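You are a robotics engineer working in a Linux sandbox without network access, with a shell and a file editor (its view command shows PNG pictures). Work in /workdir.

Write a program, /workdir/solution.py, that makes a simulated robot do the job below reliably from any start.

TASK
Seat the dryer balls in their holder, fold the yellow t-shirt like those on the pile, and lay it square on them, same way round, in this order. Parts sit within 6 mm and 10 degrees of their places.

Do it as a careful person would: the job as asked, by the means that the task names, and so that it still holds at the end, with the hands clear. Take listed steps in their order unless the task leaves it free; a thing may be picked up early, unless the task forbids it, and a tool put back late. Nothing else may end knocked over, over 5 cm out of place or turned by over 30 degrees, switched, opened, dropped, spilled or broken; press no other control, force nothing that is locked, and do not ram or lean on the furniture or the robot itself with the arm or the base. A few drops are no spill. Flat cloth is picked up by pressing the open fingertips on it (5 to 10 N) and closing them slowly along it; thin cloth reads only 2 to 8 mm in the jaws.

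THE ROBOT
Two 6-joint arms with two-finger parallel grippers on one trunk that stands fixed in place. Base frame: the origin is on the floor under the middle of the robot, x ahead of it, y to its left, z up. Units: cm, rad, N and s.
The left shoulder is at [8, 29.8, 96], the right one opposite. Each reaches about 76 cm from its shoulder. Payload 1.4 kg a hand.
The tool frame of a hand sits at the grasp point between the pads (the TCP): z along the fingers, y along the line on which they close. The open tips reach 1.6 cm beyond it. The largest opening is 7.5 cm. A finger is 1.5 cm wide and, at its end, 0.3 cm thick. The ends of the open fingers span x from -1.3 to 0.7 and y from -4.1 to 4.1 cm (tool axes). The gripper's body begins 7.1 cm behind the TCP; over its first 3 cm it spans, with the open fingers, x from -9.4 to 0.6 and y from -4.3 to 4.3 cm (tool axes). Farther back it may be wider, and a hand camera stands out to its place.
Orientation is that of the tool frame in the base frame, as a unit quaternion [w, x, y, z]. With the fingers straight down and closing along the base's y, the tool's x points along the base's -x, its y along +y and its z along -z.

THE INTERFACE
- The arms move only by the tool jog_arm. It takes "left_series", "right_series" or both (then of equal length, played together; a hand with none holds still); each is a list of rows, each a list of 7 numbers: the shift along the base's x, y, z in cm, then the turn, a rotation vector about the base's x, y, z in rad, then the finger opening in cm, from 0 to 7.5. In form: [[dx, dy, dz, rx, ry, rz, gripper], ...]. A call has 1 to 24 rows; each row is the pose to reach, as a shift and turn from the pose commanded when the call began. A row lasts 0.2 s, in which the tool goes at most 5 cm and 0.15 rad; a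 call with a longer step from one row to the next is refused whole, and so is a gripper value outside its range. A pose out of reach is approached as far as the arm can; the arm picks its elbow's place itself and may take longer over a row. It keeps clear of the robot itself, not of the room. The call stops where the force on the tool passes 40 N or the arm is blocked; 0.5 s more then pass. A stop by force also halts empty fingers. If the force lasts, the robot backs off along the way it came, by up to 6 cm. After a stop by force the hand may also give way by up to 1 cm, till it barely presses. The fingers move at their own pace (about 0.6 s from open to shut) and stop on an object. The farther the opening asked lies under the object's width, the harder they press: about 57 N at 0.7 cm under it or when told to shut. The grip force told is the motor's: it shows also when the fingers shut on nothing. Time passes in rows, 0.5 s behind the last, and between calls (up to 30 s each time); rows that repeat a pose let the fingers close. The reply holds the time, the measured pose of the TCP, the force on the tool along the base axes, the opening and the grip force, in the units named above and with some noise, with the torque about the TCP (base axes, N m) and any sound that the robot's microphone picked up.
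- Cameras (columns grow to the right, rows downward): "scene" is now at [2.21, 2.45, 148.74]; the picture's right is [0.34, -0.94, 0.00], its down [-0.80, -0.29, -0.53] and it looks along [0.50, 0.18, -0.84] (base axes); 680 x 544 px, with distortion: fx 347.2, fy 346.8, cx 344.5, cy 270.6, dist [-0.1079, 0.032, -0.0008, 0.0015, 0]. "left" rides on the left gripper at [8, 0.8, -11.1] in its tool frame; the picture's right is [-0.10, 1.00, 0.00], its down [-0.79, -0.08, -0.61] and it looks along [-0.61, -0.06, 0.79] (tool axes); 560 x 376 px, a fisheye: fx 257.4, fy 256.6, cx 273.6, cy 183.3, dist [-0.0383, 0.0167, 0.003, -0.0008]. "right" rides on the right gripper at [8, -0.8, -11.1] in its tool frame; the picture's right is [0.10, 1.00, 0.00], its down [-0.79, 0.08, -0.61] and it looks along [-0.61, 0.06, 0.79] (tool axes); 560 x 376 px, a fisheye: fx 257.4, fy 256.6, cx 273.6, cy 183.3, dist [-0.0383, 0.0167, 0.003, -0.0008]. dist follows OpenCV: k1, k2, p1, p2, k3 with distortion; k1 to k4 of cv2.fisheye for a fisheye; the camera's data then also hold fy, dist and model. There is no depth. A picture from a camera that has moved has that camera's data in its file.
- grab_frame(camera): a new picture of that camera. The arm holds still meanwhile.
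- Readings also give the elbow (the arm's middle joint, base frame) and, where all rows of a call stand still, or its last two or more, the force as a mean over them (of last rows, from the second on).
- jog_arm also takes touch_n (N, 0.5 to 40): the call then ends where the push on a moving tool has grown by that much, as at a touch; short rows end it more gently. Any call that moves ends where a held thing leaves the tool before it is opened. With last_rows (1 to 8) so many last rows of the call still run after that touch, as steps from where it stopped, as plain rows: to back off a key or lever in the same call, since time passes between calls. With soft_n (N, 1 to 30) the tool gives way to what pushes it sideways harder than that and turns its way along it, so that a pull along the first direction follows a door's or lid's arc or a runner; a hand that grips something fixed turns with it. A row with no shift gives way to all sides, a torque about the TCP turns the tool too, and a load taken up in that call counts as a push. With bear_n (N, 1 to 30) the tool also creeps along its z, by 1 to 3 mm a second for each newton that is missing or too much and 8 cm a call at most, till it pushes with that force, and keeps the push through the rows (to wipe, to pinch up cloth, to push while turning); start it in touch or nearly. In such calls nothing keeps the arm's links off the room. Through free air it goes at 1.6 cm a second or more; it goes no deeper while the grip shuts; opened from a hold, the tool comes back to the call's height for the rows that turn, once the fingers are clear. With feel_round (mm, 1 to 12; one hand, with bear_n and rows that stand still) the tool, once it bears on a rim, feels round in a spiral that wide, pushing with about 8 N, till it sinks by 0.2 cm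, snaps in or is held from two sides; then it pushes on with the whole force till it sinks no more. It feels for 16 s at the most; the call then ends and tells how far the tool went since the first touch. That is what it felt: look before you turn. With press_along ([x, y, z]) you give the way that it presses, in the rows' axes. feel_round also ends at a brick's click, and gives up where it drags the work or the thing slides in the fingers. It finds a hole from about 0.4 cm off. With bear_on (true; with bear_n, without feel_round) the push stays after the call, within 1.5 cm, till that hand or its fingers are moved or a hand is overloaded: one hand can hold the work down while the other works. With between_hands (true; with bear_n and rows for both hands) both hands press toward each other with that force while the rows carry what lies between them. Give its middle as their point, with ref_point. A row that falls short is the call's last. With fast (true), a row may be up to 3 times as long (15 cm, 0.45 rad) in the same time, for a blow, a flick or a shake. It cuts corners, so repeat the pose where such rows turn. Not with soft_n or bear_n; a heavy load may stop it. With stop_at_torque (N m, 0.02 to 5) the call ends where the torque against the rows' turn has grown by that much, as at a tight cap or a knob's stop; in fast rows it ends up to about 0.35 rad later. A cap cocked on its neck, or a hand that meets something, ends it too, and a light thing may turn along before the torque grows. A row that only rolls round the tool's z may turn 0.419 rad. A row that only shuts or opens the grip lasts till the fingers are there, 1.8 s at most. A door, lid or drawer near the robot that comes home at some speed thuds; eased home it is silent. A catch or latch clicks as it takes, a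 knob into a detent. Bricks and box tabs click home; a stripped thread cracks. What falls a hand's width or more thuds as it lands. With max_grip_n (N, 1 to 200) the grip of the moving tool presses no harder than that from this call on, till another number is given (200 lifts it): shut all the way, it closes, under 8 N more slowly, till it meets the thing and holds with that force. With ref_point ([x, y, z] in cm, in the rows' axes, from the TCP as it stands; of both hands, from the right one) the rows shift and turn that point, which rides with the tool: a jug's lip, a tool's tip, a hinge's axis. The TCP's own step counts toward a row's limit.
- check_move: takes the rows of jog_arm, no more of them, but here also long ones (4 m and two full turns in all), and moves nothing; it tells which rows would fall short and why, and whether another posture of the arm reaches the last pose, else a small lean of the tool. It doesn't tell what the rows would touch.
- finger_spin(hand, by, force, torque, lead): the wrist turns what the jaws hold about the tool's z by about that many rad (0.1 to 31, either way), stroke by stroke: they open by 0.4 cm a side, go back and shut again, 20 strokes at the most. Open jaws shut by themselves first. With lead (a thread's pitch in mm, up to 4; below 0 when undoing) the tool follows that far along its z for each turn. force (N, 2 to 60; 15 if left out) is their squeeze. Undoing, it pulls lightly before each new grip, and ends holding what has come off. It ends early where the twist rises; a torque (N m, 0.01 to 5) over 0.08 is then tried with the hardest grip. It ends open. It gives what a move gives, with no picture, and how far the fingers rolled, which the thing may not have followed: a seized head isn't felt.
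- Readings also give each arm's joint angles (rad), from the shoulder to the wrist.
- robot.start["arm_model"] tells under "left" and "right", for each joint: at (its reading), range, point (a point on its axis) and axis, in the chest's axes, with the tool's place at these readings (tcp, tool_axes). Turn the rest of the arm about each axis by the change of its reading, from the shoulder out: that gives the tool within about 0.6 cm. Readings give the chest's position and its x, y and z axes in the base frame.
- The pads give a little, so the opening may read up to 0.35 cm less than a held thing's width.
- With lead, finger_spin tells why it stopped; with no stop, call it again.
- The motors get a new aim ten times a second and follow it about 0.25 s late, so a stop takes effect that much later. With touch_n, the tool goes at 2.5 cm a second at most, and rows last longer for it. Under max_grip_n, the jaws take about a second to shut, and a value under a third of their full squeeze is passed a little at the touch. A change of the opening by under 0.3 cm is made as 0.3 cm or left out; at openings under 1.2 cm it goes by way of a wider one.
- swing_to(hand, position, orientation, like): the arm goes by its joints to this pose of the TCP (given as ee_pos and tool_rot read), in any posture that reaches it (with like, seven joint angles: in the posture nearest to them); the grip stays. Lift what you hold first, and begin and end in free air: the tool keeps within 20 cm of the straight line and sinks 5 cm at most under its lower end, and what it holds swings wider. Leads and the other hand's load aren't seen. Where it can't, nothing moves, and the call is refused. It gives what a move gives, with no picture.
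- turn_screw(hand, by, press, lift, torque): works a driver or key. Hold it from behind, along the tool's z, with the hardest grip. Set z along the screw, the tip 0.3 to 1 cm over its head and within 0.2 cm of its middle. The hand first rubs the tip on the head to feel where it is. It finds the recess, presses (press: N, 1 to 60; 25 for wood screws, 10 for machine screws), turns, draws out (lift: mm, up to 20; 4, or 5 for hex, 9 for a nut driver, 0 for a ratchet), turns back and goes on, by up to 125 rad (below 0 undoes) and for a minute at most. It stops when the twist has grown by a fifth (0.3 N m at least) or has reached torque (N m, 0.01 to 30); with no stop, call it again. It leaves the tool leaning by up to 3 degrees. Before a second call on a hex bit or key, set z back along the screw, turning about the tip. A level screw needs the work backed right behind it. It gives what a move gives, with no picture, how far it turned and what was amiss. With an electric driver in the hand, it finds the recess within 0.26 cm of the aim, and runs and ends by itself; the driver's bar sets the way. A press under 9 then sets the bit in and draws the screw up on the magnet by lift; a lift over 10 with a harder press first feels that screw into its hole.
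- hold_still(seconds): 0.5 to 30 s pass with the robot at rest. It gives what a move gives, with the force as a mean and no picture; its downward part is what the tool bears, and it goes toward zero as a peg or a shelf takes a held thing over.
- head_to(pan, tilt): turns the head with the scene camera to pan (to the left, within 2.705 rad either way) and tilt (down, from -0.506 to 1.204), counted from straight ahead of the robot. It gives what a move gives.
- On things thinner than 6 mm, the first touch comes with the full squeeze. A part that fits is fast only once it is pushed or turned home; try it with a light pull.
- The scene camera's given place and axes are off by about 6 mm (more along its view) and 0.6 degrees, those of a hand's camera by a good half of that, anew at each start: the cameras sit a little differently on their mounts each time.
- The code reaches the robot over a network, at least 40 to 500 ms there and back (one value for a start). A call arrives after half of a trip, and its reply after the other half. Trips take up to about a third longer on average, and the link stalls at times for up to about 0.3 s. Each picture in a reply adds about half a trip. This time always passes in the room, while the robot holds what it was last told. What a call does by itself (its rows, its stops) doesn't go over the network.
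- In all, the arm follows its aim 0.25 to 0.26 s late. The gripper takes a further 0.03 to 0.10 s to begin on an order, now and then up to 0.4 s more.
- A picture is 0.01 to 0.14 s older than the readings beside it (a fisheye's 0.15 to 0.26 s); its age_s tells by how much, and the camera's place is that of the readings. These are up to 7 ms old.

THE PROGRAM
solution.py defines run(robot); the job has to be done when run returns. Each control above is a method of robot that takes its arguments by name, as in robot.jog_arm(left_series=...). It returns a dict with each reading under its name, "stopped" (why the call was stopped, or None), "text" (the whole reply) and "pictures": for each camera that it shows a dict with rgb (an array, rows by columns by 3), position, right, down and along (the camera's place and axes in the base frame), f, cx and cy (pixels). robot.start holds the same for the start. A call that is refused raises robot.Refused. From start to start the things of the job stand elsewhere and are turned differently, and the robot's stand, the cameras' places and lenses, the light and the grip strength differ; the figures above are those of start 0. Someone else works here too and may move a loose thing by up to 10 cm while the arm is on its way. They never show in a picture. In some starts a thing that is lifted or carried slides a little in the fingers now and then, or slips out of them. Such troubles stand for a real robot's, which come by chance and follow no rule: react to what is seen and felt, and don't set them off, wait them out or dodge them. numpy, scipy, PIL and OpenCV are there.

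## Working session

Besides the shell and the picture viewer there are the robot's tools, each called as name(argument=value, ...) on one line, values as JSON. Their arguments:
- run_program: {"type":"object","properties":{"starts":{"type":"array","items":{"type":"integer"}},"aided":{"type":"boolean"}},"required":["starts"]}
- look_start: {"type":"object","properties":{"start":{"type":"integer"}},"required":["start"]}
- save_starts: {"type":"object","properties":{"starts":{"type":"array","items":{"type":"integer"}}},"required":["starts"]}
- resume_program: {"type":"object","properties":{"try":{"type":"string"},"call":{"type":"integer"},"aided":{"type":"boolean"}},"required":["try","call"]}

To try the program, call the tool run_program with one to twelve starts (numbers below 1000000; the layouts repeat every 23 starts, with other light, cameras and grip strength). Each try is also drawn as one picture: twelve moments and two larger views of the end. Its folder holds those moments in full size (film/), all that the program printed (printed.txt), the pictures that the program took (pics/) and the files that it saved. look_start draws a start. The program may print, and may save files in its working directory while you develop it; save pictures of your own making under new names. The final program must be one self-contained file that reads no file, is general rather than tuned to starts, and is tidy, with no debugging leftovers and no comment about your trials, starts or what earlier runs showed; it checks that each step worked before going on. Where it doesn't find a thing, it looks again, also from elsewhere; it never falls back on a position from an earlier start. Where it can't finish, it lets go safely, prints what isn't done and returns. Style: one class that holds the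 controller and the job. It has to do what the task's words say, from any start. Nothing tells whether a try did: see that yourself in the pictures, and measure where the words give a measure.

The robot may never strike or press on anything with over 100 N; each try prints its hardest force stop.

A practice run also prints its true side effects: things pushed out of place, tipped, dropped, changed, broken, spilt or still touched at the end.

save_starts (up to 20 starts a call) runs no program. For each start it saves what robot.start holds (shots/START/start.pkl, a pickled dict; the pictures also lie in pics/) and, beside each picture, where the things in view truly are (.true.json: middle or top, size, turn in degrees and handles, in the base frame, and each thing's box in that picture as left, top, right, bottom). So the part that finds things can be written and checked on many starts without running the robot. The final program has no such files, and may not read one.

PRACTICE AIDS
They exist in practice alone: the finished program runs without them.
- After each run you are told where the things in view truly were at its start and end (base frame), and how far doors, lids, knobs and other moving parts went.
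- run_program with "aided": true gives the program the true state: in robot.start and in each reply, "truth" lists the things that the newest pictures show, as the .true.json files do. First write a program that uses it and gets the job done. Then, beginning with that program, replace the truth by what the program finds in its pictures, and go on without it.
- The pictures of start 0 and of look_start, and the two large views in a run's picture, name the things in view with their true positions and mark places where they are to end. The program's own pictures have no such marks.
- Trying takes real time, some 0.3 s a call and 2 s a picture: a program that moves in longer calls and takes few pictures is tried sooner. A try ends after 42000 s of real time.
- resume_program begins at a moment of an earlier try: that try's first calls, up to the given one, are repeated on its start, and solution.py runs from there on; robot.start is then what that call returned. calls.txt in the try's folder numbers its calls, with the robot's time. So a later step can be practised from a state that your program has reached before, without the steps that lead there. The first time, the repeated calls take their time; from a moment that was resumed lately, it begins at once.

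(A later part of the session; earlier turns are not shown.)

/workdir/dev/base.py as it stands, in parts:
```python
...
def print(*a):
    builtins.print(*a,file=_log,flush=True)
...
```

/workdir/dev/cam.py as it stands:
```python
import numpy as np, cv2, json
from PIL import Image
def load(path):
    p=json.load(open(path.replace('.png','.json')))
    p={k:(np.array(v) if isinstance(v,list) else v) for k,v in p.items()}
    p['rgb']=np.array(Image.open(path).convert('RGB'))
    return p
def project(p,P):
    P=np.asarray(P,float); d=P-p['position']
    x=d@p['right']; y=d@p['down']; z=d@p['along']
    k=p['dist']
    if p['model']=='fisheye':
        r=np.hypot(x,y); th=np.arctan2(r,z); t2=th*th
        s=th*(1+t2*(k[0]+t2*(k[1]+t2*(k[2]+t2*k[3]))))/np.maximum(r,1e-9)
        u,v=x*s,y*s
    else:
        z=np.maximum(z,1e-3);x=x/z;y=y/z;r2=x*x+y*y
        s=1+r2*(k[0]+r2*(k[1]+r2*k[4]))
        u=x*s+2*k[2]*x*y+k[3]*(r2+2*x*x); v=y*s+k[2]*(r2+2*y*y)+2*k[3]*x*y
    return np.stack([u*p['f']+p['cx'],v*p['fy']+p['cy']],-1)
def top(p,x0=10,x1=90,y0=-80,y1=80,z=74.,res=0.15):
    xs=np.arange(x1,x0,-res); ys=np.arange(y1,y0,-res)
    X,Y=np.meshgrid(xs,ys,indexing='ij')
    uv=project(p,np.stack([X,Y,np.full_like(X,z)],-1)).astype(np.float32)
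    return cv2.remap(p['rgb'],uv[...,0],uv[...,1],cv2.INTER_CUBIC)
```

View /tmp/a.png

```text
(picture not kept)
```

```bash
cd /workdir; for s in 11 34 126; do echo "=== $s"; sed -n '/balls done/,$p' runs/008_start$s/log.txt | grep -v -E "truth|err|above" | cut -c1-130; done; python3 -c "
from PIL import Image
import glob
fs=[f for f in sorted(glob.glob('runs/008_start11/pics/*.png')) if 'scene' not in f][2:]+[f for f in sorted(glob.glob('runs/008_start126/pics/*.png')) if 'scene' not in f][2:]+[f for f in sorted(glob.glob('runs/008_start34/pics/*.png')) if 'scene' not in f][4:8]
print(fs)
W=Image.new('RGB',(4*480,3*322))
for i,f in enumerate(fs[:12]): W.paste(Image.open(f).resize((480,322)),((i%4)*480,(i//4)*322))
W.save('/tmp/a.png')"
```

```text
=== 11
balls done 209.33184719085693 58.3
closed t=66.7 left p=[ 41.64 -12.35  76.46] z=[ 0.17 -0.3  -0.94] F=[-1.0, 0.1, 5.4] open=0.25 gf=54.0
   tip [ 42.05 -13.08  75.07]
closed t=66.7 right p=[ 50.31 -28.45  75.91] z=[-0.01  0.01 -1.  ] F=[1.8, 1.7, 5.1] open=0.37 gf=53.0
   tip [ 50.56 -28.29  74.31]
to t=69.8 left p=[ 27.04   2.59 110.93] z=[ 0.25 -0.39 -0.88] F=[-0.8, -1.0, -0.4] open=0.25 gf=54.4
to t=69.8 right p=[ 27.41 -17.65 111.76] z=[ 0.43  0.26 -0.87] F=[0.3, 0.2, -2.1] open=0.37 gf=52.7
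to t=73.2 left p=[55.2   2.27 77.94] z=[ 0.22 -0.31 -0.92] F=[-3.0, -0.2, 0.2] open=0.25 gf=54.2
to t=73.2 right p=[ 55.2  -17.98  77.58] z=[ 0.15  0.04 -0.99] F=[5.2, 1.4, -0.6] open=0.37 gf=53.3
closed t=86.5 left p=[36.76  5.28 75.91] z=[-0.01 -0.01 -1.  ] F=[0.3, -0.1, 6.5] open=0.31 gf=48.9
   tip [37.03  5.15 74.31]
closed t=86.5 right p=[ 52.19 -18.31  75.94] z=[-0.    0.01 -1.  ] F=[1.5, 0.3, 5.4] open=0.4 gf=59.0
   tip [ 52.48 -18.24  74.34]
to t=89.1 left p=[ 35.29   9.41 107.81] z=[ 0.3  -0.21 -0.93] F=[-1.7, -0.1, -2.3] open=0.31 gf=48.4
to t=89.1 right p=[ 35.08 -24.62 107.75] z=[ 0.33  0.07 -0.94] F=[-0.2, 1.1, -0.8] open=0.4 gf=58.8
to t=90.4 left p=[ 35.2   11.02 109.33] z=[ 0.32 -0.25 -0.91] F=[-2.3, -3.5, -3.0] open=0.31 gf=47.9
to t=90.4 right p=[ 35.3  -26.92 109.68] z=[ 0.35  0.07 -0.93] F=[0.1, 3.6, -2.1] open=0.4 gf=59.0
to t=94.7 left p=[53.37 11.31 77.33] z=[ 0.15 -0.06 -0.99] F=[-5.7, -2.3, -0.8] open=0.31 gf=48.1
to t=94.7 right p=[ 53.33 -27.24  77.25] z=[-0.    0.01 -1.  ] F=[-5.2, 3.5, 0.1] open=0.4 gf=59.2
frame [ 31.33 -15.96] [0.97 0.23] [ -0.45 -20.27] [32.17 19.48]
sleeve [27.43 18.34]
closed t=106.2 left p=[53.66  7.53 76.18] z=[ 0.23  0.03 -0.97] F=[2.7, -1.1, 4.9] open=0.25 gf=52.5
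   tip [54.31  7.64 74.69]
to t=108.9 left p=[ 57.29 -10.11  77.03] z=[ 0.6  -0.26 -0.76] F=[2.0, -1.0, 2.8] open=0.22 gf=52.1
side 5.46644884515746
sleeve [ 23.27 -19.48]
closed t=121.6 right p=[ 58.25 -29.24  76.04] z=[ 0.21  0.07 -0.98] F=[-2.6, 0.3, 3.9] open=0.28 gf=49.7
   tip [ 58.87 -29.06  74.55]
to t=124.7 right p=[52.72 -9.16 76.35] z=[ 0.2   0.04 -0.98] F=[-2.2, -1.9, 3.7] open=0.25 gf=49.7
side 9.349647309655497
!! left hand out of reach, approached as far as the arm can row 13 (row 13: the arm would meet the other arm; short by 1.2 cm and 
stopped: stopped in row 14 (left hand): the arm was blocked (arm near the other arm); the commanded pose is now the measured one
stopped: stopped in row 8 (left hand): the arm was blocked (arm near the other arm); the commanded pose is now the measured one
closed t=135.8 left p=[30.92 -5.96 79.26] z=[ 0.01 -0.   -1.  ] F=[1.5, -0.4, 0.1] open=4.03 gf=0.2
   tip [31.2  -6.11 77.66]
closed t=135.8 right p=[ 34.54 -24.07  79.13] z=[ 0.01  0.   -1.  ] F=[0.3, 0.5, -0.4] open=3.97 gf=0.0
   tip [ 34.73 -23.82  77.53]
!! left hand out of reach, approached as far as the arm can row 1 (row 1: the arm would meet the other arm; short by 2.1 cm and 0.
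!! right hand out of reach, approached as far as the arm can row 1 (row 1: the arm would meet the other arm; short by 2.1 cm and 0
stopped: stopped in row 1 (left hand): the arm was blocked (arm near the other arm); the commanded pose is now the measured one
to t=136.6 left p=[30.92 -5.94 79.26] z=[ 0.01 -0.   -1.  ] F=[-0.7, 0.0, 0.0] open=0.0 gf=41.8
to t=136.6 right p=[ 34.56 -24.07  79.15] z=[ 0.01  0.   -1.  ] F=[-0.5, -1.0, -0.6] open=2.54 gf=0.0
done 1654.6140654087067 141.4
=== 34
balls done 228.98514819145203 58.8
closed t=71.7 left p=[ 41.48 -12.49  76.47] z=[ 0.17 -0.3  -0.94] F=[-0.2, 0.3, 6.1] open=0.25 gf=47.1
   tip [ 41.88 -13.21  75.07]
closed t=71.7 right p=[ 50.29 -28.4   75.89] z=[-0.01  0.01 -1.  ] F=[-1.6, 0.2, 4.1] open=0.4 gf=58.6
   tip [ 50.54 -28.23  74.29]
to t=74.9 left p=[ 27.18   2.68 110.97] z=[ 0.25 -0.4  -0.88] F=[0.4, -0.3, -1.3] open=0.25 gf=46.6
to t=74.9 right p=[ 27.27 -17.79 111.72] z=[ 0.43  0.25 -0.86] F=[1.2, 2.1, 0.1] open=0.4 gf=59.2
to t=78.2 left p=[55.38  2.27 77.64] z=[ 0.22 -0.3  -0.93] F=[0.0, -1.1, -0.4] open=0.25 gf=47.2
to t=78.2 right p=[ 55.44 -17.51  77.69] z=[ 0.15  0.03 -0.99] F=[4.8, 2.3, -0.9] open=0.4 gf=59.2
closed t=96.2 left p=[37.02  6.12 75.83] z=[-0.01 -0.02 -1.  ] F=[0.4, 0.2, 6.1] open=0.29 gf=50.5
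   tip [37.29  5.99 74.23]
closed t=96.2 right p=[ 52.8  -18.07  75.87] z=[ 0.04  0.02 -1.  ] F=[0.3, -0.2, 4.8] open=0.43 gf=58.7
   tip [ 53.16 -17.99  74.29]
to t=99.1 left p=[ 35.2   10.23 107.73] z=[ 0.3  -0.21 -0.93] F=[-1.6, 0.0, -2.6] open=0.29 gf=50.5
to t=99.1 right p=[ 35.16 -25.74 108.03] z=[ 0.33  0.06 -0.94] F=[-0.2, 1.3, -1.8] open=0.43 gf=58.8
to t=100.3 left p=[ 35.35  11.67 109.58] z=[ 0.33 -0.25 -0.91] F=[-0.4, -5.0, -1.5] open=0.29 gf=51.3
to t=100.3 right p=[ 35.25 -27.58 109.45] z=[ 0.35  0.08 -0.93] F=[1.0, 5.8, 0.6] open=0.43 gf=58.9
to t=104.7 left p=[53.29 11.88 77.41] z=[ 0.12 -0.06 -0.99] F=[-5.0, -4.1, 0.5] open=0.29 gf=51.3
to t=104.7 right p=[ 53.69 -27.58  77.19] z=[ 0.04  0.04 -1.  ] F=[-5.2, 5.1, -0.1] open=0.43 gf=59.1
frame [ 34.59 -14.94] [0.78 0.63] [ -0.64 -21.02] [37.94 18.16]
side 6.840707409221679
sleeve [31.52 16.57]
closed t=115.8 left p=[48.03 16.44 76.76] z=[-0.02 -0.03 -1.  ] F=[-2.2, -1.7, 4.5] open=0.0 gf=45.5
   tip [48.23 16.57 75.15]
to t=118.3 left p=[59.43  6.07 76.21] z=[ 0.36 -0.13 -0.93] F=[-3.6, 1.7, 4.4] open=0.0 gf=45.7
side 12.368630535750427
closed t=130.8 right p=[ 43.9  -22.19  75.72] z=[-0.  0. -1.] F=[0.8, 0.4, 5.9] open=0.22 gf=59.3
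   tip [ 44.13 -22.    74.12]
to t=132.3 right p=[ 40.47 -18.01  75.81] z=[ 0. -0. -1.] F=[0.6, -0.1, 4.8] open=0.22 gf=59.3
sleeve [ 20.75 -20.  ]
closed t=148.9 right p=[ 63.16 -17.61  76.19] z=[ 0.39  0.32 -0.86] F=[-0.8, -0.8, 3.0] open=0.22 gf=50.0
   tip [ 63.98 -16.94  74.96]
to t=152.0 right p=[48.59 -0.51 76.38] z=[ 0.38  0.29 -0.88] F=[-3.1, -2.8, 4.8] open=0.22 gf=50.4
!! left hand out of reach, approached as far as the arm can row 16 (row 16: the arm would meet the other arm; short by 2.4 cm and 
!! right hand out of reach, approached as far as the arm can row 16 (row 16: the arm would meet the other arm; short by 1.1 cm and
stopped: stopped in row 16 (left hand): the arm was blocked (arm near the other arm); the commanded pose is now the measured one
!! left hand out of reach, approached as far as the arm can row 6 (row 6: the arm would meet the other arm; short by 1.2 cm and 0.
!! right hand out of reach, approached as far as the arm can row 6 (row 6: the arm would meet the other arm; short by 1.0 cm and 0
closed t=163.2 left p=[30.56 -4.54 81.46] z=[ 0.02  0.   -1.  ] F=[0.1, -0.5, 0.0] open=4.0 gf=0.1
   tip [30.89 -4.55 79.86]
closed t=163.2 right p=[ 39.94 -21.52  81.05] z=[ 0.01  0.01 -1.  ] F=[0.6, -0.7, 0.6] open=4.03 gf=0.1
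   tip [ 40.03 -21.22  79.45]
!! left hand out of reach, approached as far as the arm can row 1 (row 1: the arm would meet the other arm; short by 0.8 cm and 0.
!! right hand out of reach, approached as far as the arm can row 1 (row 1: the arm would meet the other arm; short by 1.0 cm and 0
stopped: stopped in row 1 (left hand): the arm was blocked (arm near the other arm); the commanded pose is now the measured one
to t=164.0 left p=[30.55 -4.51 81.47] z=[ 0.02  0.   -1.  ] F=[0.4, -1.2, -0.2] open=0.0 gf=45.5
to t=164.0 right p=[ 39.96 -21.55  81.08] z=[ 0.02  0.01 -1.  ] F=[0.3, -0.5, 0.0] open=0.0 gf=43.1
done 2033.9342539310455 169.3
=== 126
balls done 264.16694617271423 67.2
closed t=77.1 left p=[ 41.6  -12.51  76.46] z=[ 0.16 -0.3  -0.94] F=[-1.6, 0.7, 5.7] open=0.25 gf=58.3
   tip [ 41.99 -13.23  75.05]
closed t=77.1 right p=[ 50.52 -28.26  75.91] z=[-0.  0. -1.] F=[-0.4, 0.3, 5.0] open=0.34 gf=59.1
   tip [ 50.78 -28.11  74.31]
to t=80.5 left p=[ 26.99   2.85 111.07] z=[ 0.26 -0.4  -0.88] F=[0.6, -0.8, 0.0] open=0.25 gf=58.2
to t=80.5 right p=[ 27.04 -17.74 111.75] z=[ 0.42  0.26 -0.87] F=[0.7, 1.0, -0.2] open=0.34 gf=59.7
to t=84.1 left p=[55.36  2.28 77.46] z=[ 0.22 -0.29 -0.93] F=[-5.5, 1.7, 0.3] open=0.25 gf=57.9
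to t=84.1 right p=[ 55.1  -17.53  77.99] z=[ 0.15  0.03 -0.99] F=[-5.1, -0.8, 0.4] open=0.34 gf=59.4
!! left hand out of reach, approached as far as the arm can row 4 (row 4: the arm would meet the robot's body; short by 0.3 cm and
closed t=98.0 left p=[24.74 -3.39 76.18] z=[-0. -0. -1.] F=[-0.6, 0.4, 3.9] open=4.03 gf=0.1
   tip [25.02 -3.5  74.58]
closed t=98.0 right p=[ 33.9  -24.69  75.81] z=[ 0. -0. -1.] F=[-0.1, 0.0, 6.7] open=3.94 gf=0.1
   tip [ 34.2  -24.64  74.21]
to t=100.7 left p=[ 34.86   1.16 108.75] z=[ 0.31 -0.3  -0.9 ] F=[-2.1, 2.5, -1.2] open=0.0 gf=39.6
to t=100.7 right p=[ 34.82 -16.79 108.38] z=[ 0.31  0.15 -0.94] F=[-1.4, -0.7, -1.5] open=0.0 gf=40.0
to t=102.2 left p=[ 35.43   3.74 108.93] z=[ 0.3  -0.27 -0.92] F=[0.0, -1.2, 0.7] open=0.0 gf=39.7
to t=102.2 right p=[ 35.37 -19.62 109.36] z=[ 0.32  0.11 -0.94] F=[-0.5, -0.3, -1.3] open=0.0 gf=40.1
to t=108.7 left p=[23.76  3.85 77.11] z=[-0. -0. -1.] F=[0.9, 0.0, 0.2] open=0.0 gf=39.3
to t=108.7 right p=[ 23.75 -19.61  77.46] z=[ 0.  0. -1.] F=[1.3, 0.5, -0.7] open=0.0 gf=40.3
['runs/008_start11/pics/048_left.png', 'runs/008_start11/pics/049_right.png', 'runs/008_start11/pics/061_left.png', 'runs/008_start11/pics/071_right.png', 'runs/008_start11/pics/081_left.png', 'runs/008_start11/pics/082_right.png', 'runs/008_start126/pics/051_left.png', 'runs/008_start126/pics/052_right.png', 'runs/008_start34/pics/062_left.png', 'runs/008_start34/pics/072_right.png', 'runs/008_start34/pics/080_right.png', 'runs/008_start34/pics/089_left.png']
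```

View /tmp/a.png

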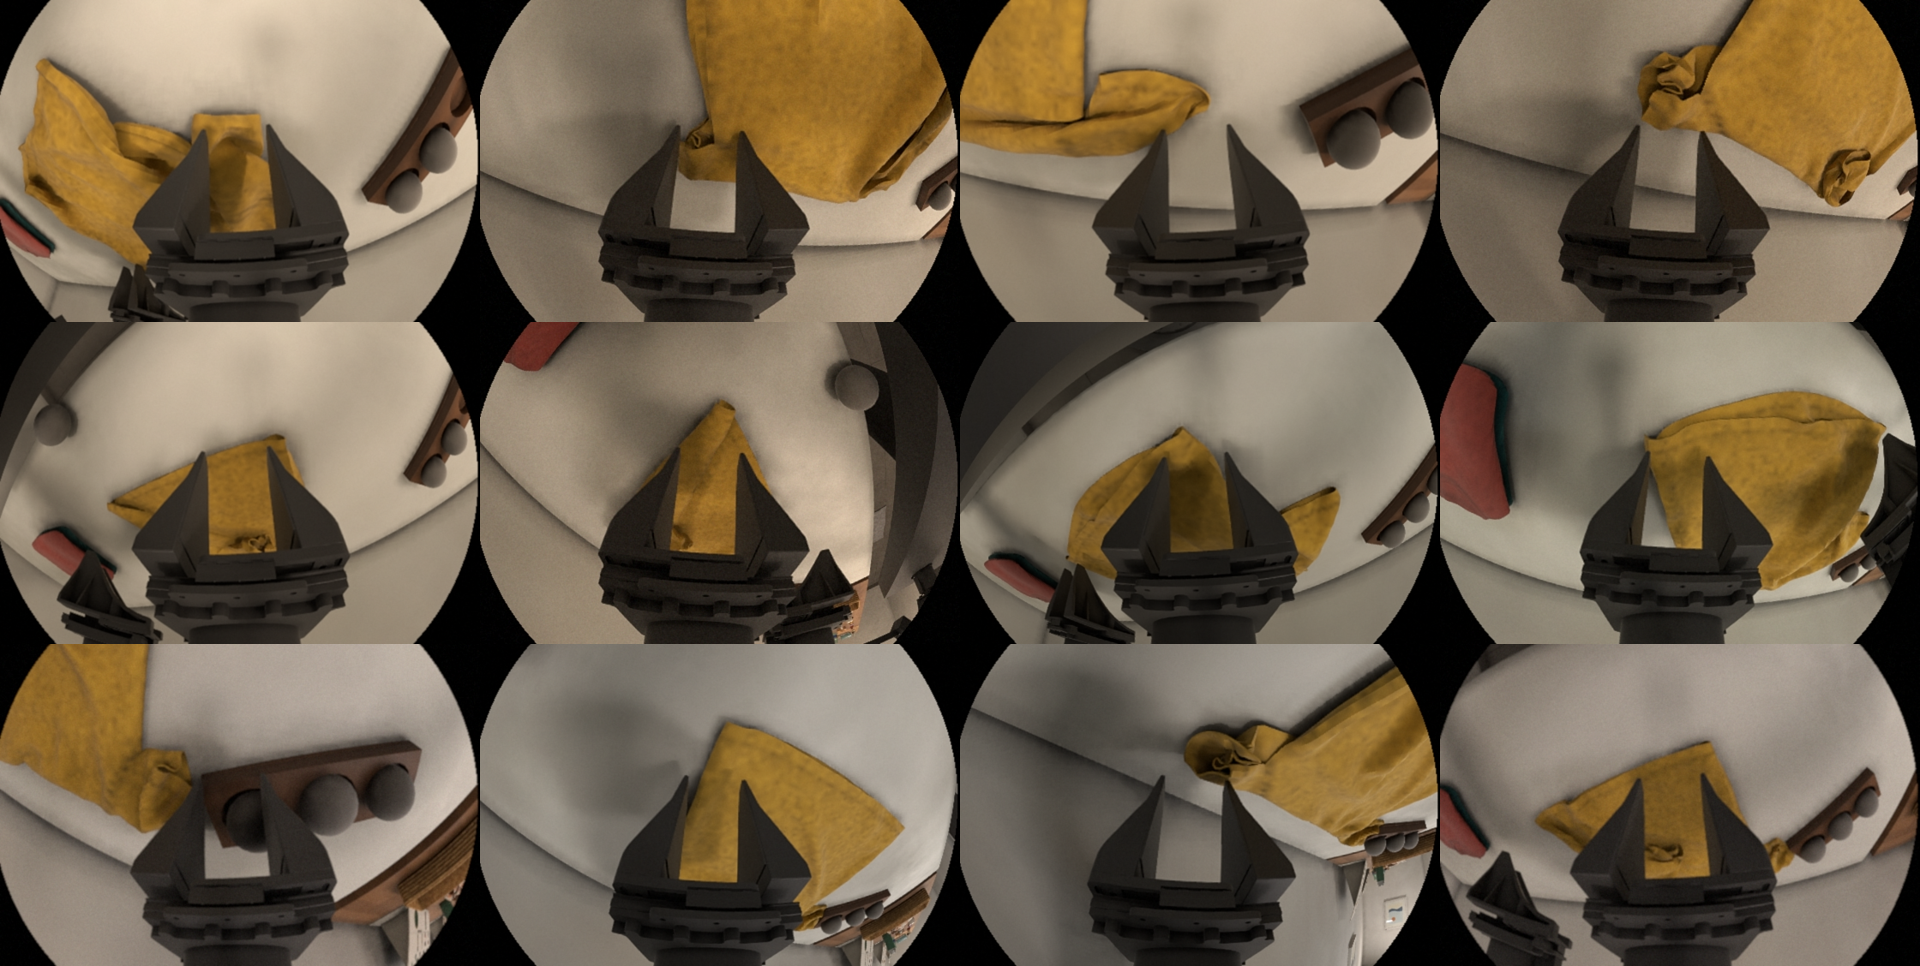

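```bash
cd /workdir; python3 -c "
import json,numpy as np,sys,cv2,glob
sys.path.insert(0,'dev')
from cam import *
ims=[]
for f,y0 in [('008_start57/pics/045',-33),('008_start57/pics/058',-33),('008_start103/pics/059',-30)]:
    im=top(load(f'runs/{f}_scene.png'),x0=18,x1=65,y0=y0,y1=y0+48,res=1/13,z=74.4)
    for x in range(20,65,5):
      for y in range(-30,y0+48,5): cv2.circle(im,(int((y0+48-y)*13),int((65-x)*13)),1,(0,0,255),-1)
    ims.append(im[:610,:620])
a=np.hstack(ims)
b=np.hstack([cv2.resize(load(f'runs/008_start{s}/pics/{n}_scene.png')['rgb'][60:370,150:560],(620,469)) for s,n in[(57,'053'),(103,'054'),(11,'054')]])
Image.fromarray(np.vstack([a,b])).save('/tmp/a.png')
"; sed -n '/balls done/,$p' runs/008_start57/log.txt | grep truth | cut -c1-150 | sed -n '1p;4p;5p'; sed -n '/balls done/,$p' runs/008_start34/log.txt | grep truth | cut -c1-150 | sed -n '1p;4p;5p'
```

```text
  truth [[35.3, -30.3, 74.8], [23.1, -12.1, 74.3], [36.0, 12.9, 74.9], [53.3, -19.2, 74.1]] neck [56.5, 3.2, 75.8] open 0.82 top 77.4 {'centre': [42.6
  truth [[32.7, -29.6, 88.5], [35.7, -3.9, 83.2], [35.3, 11.9, 108.4], [35.8, -27.4, 108.0]] neck [40.1, -8.3, 101.1] open 0.23 top 111.7 {'centre': [
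  truth [[35.1, -29.3, 75.3], [29.5, -1.4, 74.2], [54.0, 13.2, 74.7], [56.7, -28.2, 75.2]] neck [50.0, -7.0, 74.2] open 0.72 top 76.8 {'centre': [49.2
  truth [[33.6, -26.0, 74.4], [24.5, -6.5, 74.2], [36.2, 6.3, 76.2], [53.0, -19.0, 74.1]] neck [57.2, 3.0, 75.0] open 0.72 top 78.2 {'centre': [43.7, 
  truth [[34.6, -26.0, 88.1], [36.6, -0.7, 86.0], [35.0, 11.5, 108.6], [36.6, -26.9, 108.2]] neck [40.9, -6.9, 103.6] open 0.21 top 112.0 {'centre': [
  truth [[40.7, -24.5, 74.7], [30.9, 1.6, 74.2], [52.2, 15.8, 76.7], [60.2, -18.4, 74.7]] neck [51.8, 1.4, 74.2] open 0.69 top 77.7 {'centre': [51.2, 
```

View /tmp/a.png

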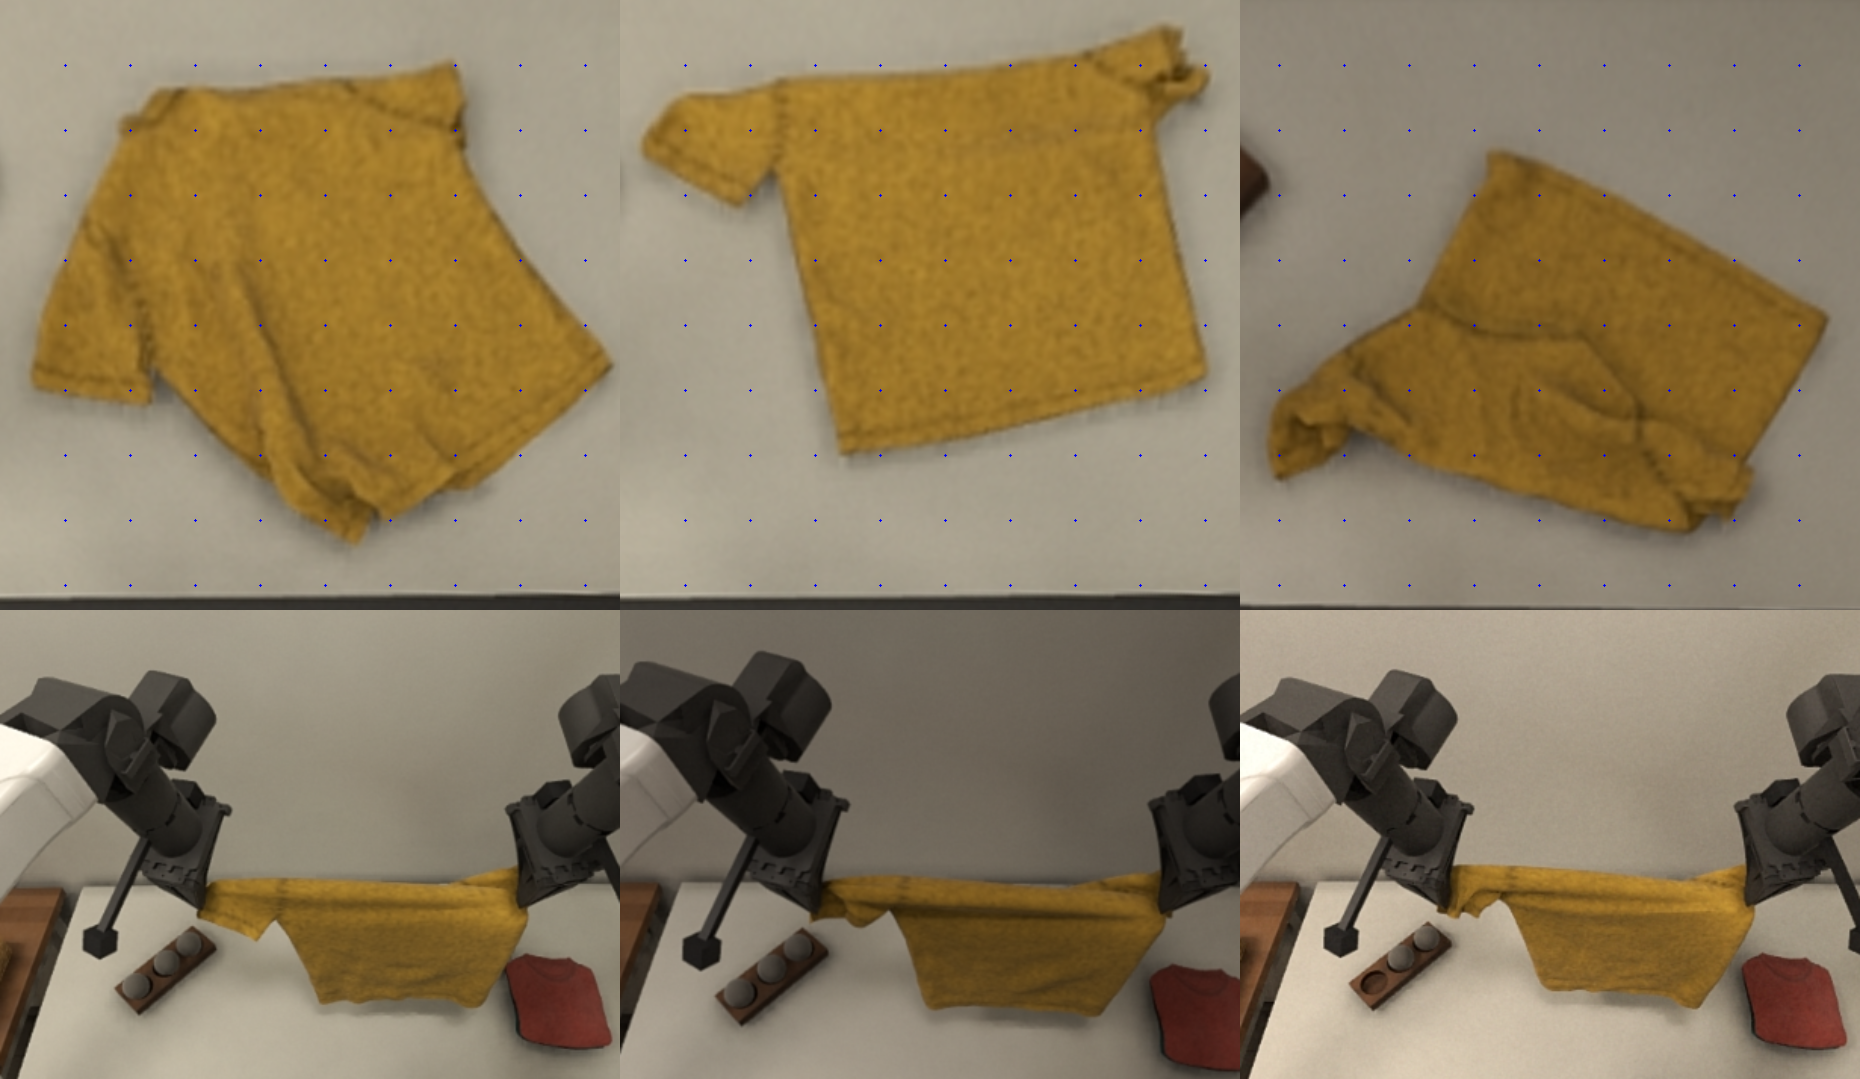

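```bash
cd /workdir; ls; ls dev runs; wc -l dev/*.py; cat dev/base.py
```

```text
dev
pics
runs
shots
solution.py
start0
dev:
__pycache__
base.py
cam.py
e1.py
e2.py
e3.py
e4.py
mock.py
sheet.py
tops.py

runs:
002_start1
004_start7
005_start7
006_start0
006_start1
006_start10
006_start11
006_start12
006_start2
006_start3
006_start4
006_start5
006_start6
006_start8
006_start9
007_start103
007_start11
007_start126
007_start34
007_start57
007_start80
008_start103
008_start11
008_start126
008_start34
008_start57
008_start80
  184 dev/base.py
   25 dev/cam.py
   21 dev/e1.py
   10 dev/e2.py
   54 dev/e3.py
   69 dev/e4.py
   35 dev/mock.py
   13 dev/sheet.py
   15 dev/tops.py
  426 total
import time, pickle
import numpy as np, cv2
from scipy.spatial.transform import Rotation as Rot
np.set_printoptions(precision=2,suppress=True,linewidth=160)
DOWN=Rot.from_matrix(np.diag([-1.,1,-1]))
HANDS=('left','right')
SIDE={'left':1,'right':-1}
def V(*a): return np.array(a,float)
def unit(a): a=np.asarray(a,float); return a/max(np.linalg.norm(a),1e-9)
LIM=np.array([[-2.58,3.01],[-1.53,2.05],[0.035,3.05],[-1.535,1.535],[0.035,3.10],[-2.059,2.059]])
def ik(h,p,R):
    """joint angles, and margin to the limits (negative: out of reach)"""
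    M=R.as_matrix(); s=SIDE[h]
    w=np.asarray(p,float)-M@V(4.4,0,16.63)-V(6,30*s,96)
    a=np.arctan2(w[1],w[0]); rad=V(np.cos(a),np.sin(a),0); n=V(-np.sin(a),np.cos(a),0)
    z=M[:,2]; phi=np.arctan2(-z[2],z@rad)
    if phi<-2.0: phi+=2*np.pi
    r=w@rad-2-7.4*np.cos(phi); hh=w[2]+7.4*np.sin(phi)
    d=np.hypot(r,hh); A,B=26.4,25.224
    if d>A+B-0.05: return None,-(d-(A+B-0.05))/20-0.01
    el=np.arccos(np.clip((d*d-A*A-B*B)/(2*A*B),-1,1))
    q2=np.arctan2(r,hh)-np.arctan2(B*np.sin(el),A+B*np.cos(el))
    q3=el+0.2402
    q4=phi-(q2+q3-np.pi/2)
    l=rad*np.cos(phi)-V(0,0,1)*np.sin(phi); ax=np.cross(n,-l)
    q5=np.pi/2+s*np.arcsin(np.clip(z@n,-1,1))
    x=-M[:,0]; q6=np.arctan2(np.cross(ax,x)@z,ax@x)*-s
    q=V(-s*a,q2,q3,q4,q5,q6)
    m=min(np.min(q-LIM[:,0]),np.min(LIM[:,1]-q),(A+B-d)/10)
    return q,m
def orient(yaw=0.,tilt=0.,az=None):
    """yaw of the hand about the vertical, then fingers leaning by tilt toward azimuth az (deg)"""
    az=np.radians(yaw if az is None else az)
    return Rot.from_rotvec(V(np.sin(az),-np.cos(az),0)*np.radians(tilt))*Rot.from_euler('z',yaw,degrees=True)*DOWN
def azimuth(h,p): return np.degrees(np.arctan2(p[1]-30*SIDE[h],p[0]-6))
def reach(h,p,yaw=None,tilt=0,margin=0.07):
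    az=azimuth(h,p)
    if yaw is None: yaw=az
    for t in np.arange(tilt,120,2.):
        R=orient(yaw,t,az)
        if ik(h,p,R)[1]>margin: return R
    return None
class Base:
    def __init__(s,robot):
        s.r=robot; s.now=robot.start; s.grip={h:(7.5 if robot.start[h+'_opening']>6.5 else 0.) for h in HANDS}
    def pos(s,h): return np.array(s.now[h+'_ee_pos'])
    def rot(s,h): q=s.now[h+'_tool_rot']; return Rot.from_quat([q[1],q[2],q[3],q[0]])
    def call(s,name,**kw):
        r=getattr(s.r,name)(**kw)
        if 'left_ee_pos' in r: s.now=r
        for k in r:
            if 'reach' in k: print('!!',k,r[k])
        if r.get('stopped'): print('stopped:',r['stopped'])
        return r
    def move(s,speed=4.5,turn=0.13,hold=0,**kw):
        """left=/right= lists of (p,R,g) way points (None: unchanged)"""
        paths={h:kw.pop(h) for h in HANDS if h in kw}
        paths={h:([w] if isinstance(w,tuple) else w) for h,w in paths.items()}
        cur={h:(s.pos(h),s.rot(h),s.grip[h]) for h in paths}; org=dict(cur)
        rows={h:[] for h in paths}
        for k in range(max(len(w) for w in paths.values())):
            nxt={}
            for h,w in paths.items():
                p,R,g=w[min(k,len(w)-1)]
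                nxt[h]=(cur[h][0] if p is None else np.asarray(p,float),cur[h][1] if R is None else R,cur[h][2] if g is None else g)
            n=int(np.ceil(max(max(np.linalg.norm(nxt[h][0]-cur[h][0])/speed,(nxt[h][1]*cur[h][1].inv()).magnitude()/turn,1e-3) for h in paths)))
            for h in paths:
                w=(nxt[h][1]*cur[h][1].inv()).as_rotvec()
                for i in range(1,n+1):
                    rows[h].append((cur[h][0]+(nxt[h][0]-cur[h][0])*i/n,Rot.from_rotvec(w*i/n)*cur[h][1],nxt[h][2]))
            cur=nxt
        for h in paths: rows[h]+=rows[h][-1:]*hold
        N=len(next(iter(rows.values())))
        for a in range(0,N,24):
            ser={}
            for h in paths:
                p0,R0,_=org[h] if a==0 else rows[h][a-1]
                ser[h+'_series']=[[*map(float,p-p0),*map(float,(R*R0.inv()).as_rotvec()),float(g)] for p,R,g in rows[h][a:a+24]]
                s.grip[h]=rows[h][a:a+24][-1][2]
            r=s.call('jog_arm',**ser,**kw)
            if r['stopped']: break
        return r
    def show(s,h,tag=''):
        n=s.now; print(f"{tag} t={n['t']} {h} p={s.pos(h)} z={s.rot(h).as_matrix()[:,2]} F={n[h+'_contact_force']} open={n[h+'_opening']} gf={n[h+'_grip_force']}")
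    def look(s,cam='scene'):
        r=s.r.grab_frame(camera=cam); s.things=r.get('truth',[]); s.truth={t['name']:t for t in s.things}
        y=s.truth.get('yellow t-shirt')
        if y: print('  truth',y['own_corners'],'neck',y['neck'],'open',y['lies_open'],'top',y['top_z'],{k:v for k,v in y.items() if k not in('own_corners','neck','lies_open','top_z','name','corners','box')})
        return r['pictures'][cam]
    def park(s,*hands):
        hands=hands or HANDS
        s.move(**{h:(V(20,52*SIDE[h],102),reach(h,V(20,52*SIDE[h],102),tilt=10),None) for h in hands})
import os,builtins
START=int(os.getcwd().split('start')[-1].split('_')[0]) if 'start' in os.getcwd() else -1
_log=open('log.txt','a') if START>=0 else None
def print(*a):
    builtins.print(*a,file=_log,flush=True)
TZ=74.0
def level(h,p,yaw=None,span=90,margin=0.1,maxtilt=44,mintilt=0):
    """hand with a level closing line, as near to yaw and as upright as reach allows"""
    az=azimuth(h,p)
    if yaw is None: yaw=az
    best=None
    for y in np.arange(-span,span+1,5.):
        for t in np.arange(mintilt,maxtilt+1,2.):
            R=orient(yaw+y,t)
            if ik(h,p,R)[1]>margin:
                c=abs(y)+t
                if best is None or c<best[0]: best=(c,R)
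                break
def keep(h,p,R,margin=0.07):
    """R, leaned outward no more than reach needs"""
    az=np.radians(azimuth(h,p))
    for t in np.arange(0,120,2.):
        Q=Rot.from_rotvec(V(np.sin(az),-np.cos(az),0)*np.radians(t))*R
        if ik(h,p,Q)[1]>margin: return Q
    print('no reach',h,p); return reach(h,p) or R
TIP=V(-0.3,0,1.6)
def tcp(tip,R): return np.asarray(tip,float)-R.apply(TIP)
class B2(Base):
    def tip(s,h): return s.pos(h)+s.rot(h).apply(TIP)
    def park(s,*hands):
        hands=hands or HANDS
        P={h:V(24,42*SIDE[h],100) for h in hands}
        s.move(**{h:[(V(*s.pos(h)[:2],max(s.pos(h)[2],88)),keep(h,V(*s.pos(h)[:2],max(s.pos(h)[2],88)),s.rot(h)),None),(P[h],reach(h,P[h],tilt=6),None)] for h in hands},speed=4.9,turn=0.147)
    def pinch(s,pts,w=4.0,press=0.4,over=8,pics=False):
        """pts: hand -> (xy,yaw)"""
        R={h:level(h,V(*p[:2],75.5),y) for h,(p,y) in pts.items()}
        P={h:tcp(V(*p[:2],TZ),R[h]) for h,(p,y) in pts.items()}
        s.move(**{h:[(P[h]+V(0,0,over),keep(h,P[h]+V(0,0,over),R[h]),w),(P[h]+V(0,0,2.5),R[h],w)] for h in pts})
        for h in pts:
            s.show(h,'above'); print('   err',s.pos(h)-P[h]-V(0,0,2.5))
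            if pics: s.look(h)
        s.move(**{h:[(P[h]-V(0,0,press),R[h],w)]+[(P[h]-V(0,0,press+0.06*(i+1)),None,g) for i,g in enumerate(list(np.linspace(w,0,6)[1:])+[0,0])] for h in pts},speed=1.1)
        for h in pts: s.show(h,'closed'); print('   tip',s.tip(h))
        return R
    def balls(s):
        s.look()
        H=s.truth['ball holder']; a=np.radians(H['yaw']+90); c=V(*H['centre'])
        cups=[c+k*6.4*V(np.cos(a),np.sin(a),0) for k in(-1,0,1)]
        bs=sorted([V(*t['centre']) for t in s.things if t['name']=='dryer ball'],key=lambda b:-b[1])
        first=bs[0].copy()
        def carry(h,a,b,ya,yb,dz):
            Ra=level(h,a,ya); Rb=level(h,b,yb)
            s.move(**{h:[(a+V(0,0,12),keep(h,a+V(0,0,12),Ra),7.5),(a+V(0,0,.6),Ra,7.5)]})
            s.move(**{h:(a+V(0,0,.3),Ra,4.0)},hold=2); s.show(h,'ball')
            s.move(**{h:[(a+V(0,0,12),keep(h,a+V(0,0,12),Ra),None),(b+V(0,0,12),keep(h,b+V(0,0,12),Rb),None),(b+V(0,0,2.5),Rb,None)]})
            s.move(**{h:[(b+V(0,0,dz),Rb,None),(None,None,None),(None,None,6.5),(None,None,None),(None,None,None)]},speed=1)
            s.move(**{h:(b+V(0,0,12),keep(h,b+V(0,0,12),Rb),None)})
        for b,cup in zip(bs,cups):
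            if np.hypot(b[0]-6,b[1]-30)>58:
                m=V(first[0],0,76.3)
                carry('right',b,m,None,None,.4); s.park('right'); b=m
            y=(H['yaw']+90-azimuth('left',cup)+90)%180-90+azimuth('left',cup)
            carry('left',b,V(cup[0],cup[1],77),None,y,.7); 
            if cup is not cups[0]: s.park('left')
        s.park()
    def own(s): y=s.truth['yellow t-shirt']; return np.array(y['own_corners']),V(*y['neck'])
    def to(s,speed=4.5,hold=0,**kw):
        """move the tips through points, keeping the hand as near its orientation as reach allows"""
        a={}
        for h in HANDS:
            if h in kw:
                pts=kw.pop(h); R=s.R0[h]; a[h]=[]
                for p in (pts if isinstance(pts,list) else [pts]):
                    Q=keep(h,tcp(p,R),R); a[h].append((tcp(p,Q),Q,None))
        r=s.move(speed=speed,hold=hold,**a,**kw)
        for h in a: s.show(h,'to')
        return r
    def drop(s,*hands,w=5):
        s.move(**{h:[(s.pos(h)+V(0,0,.1*i),None,w) for i in (1,2,3)]+[(s.pos(h)+V(0,0,8),keep(h,s.pos(h)+V(0,0,8),s.rot(h)),w)] for h in hands})

import sys; sys.path.insert(0,'/workdir/dev')
from cam import project,top
RES=0.2
def yellow(rgb):
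    f=cv2.GaussianBlur(rgb.astype(np.float32),(0,0),0.8)+4
    return (f[...,2]/f[...,0]<0.52)&(f[...,1]/f[...,0]>0.6)&(f[...,0]>35)
def outline(p,z=74.4):
    im=top(p,x0=10,x1=90,y0=-80,y1=50,z=z,res=RES)
    m=cv2.morphologyEx(yellow(im).astype(np.uint8),cv2.MORPH_OPEN,np.ones((3,3)))
    cs,_=cv2.findContours(m,cv2.RETR_EXTERNAL,cv2.CHAIN_APPROX_NONE); c=max(cs,key=cv2.contourArea)[:,0]
    return np.c_[90-c[:,1]*RES,50-c[:,0]*RES]
```

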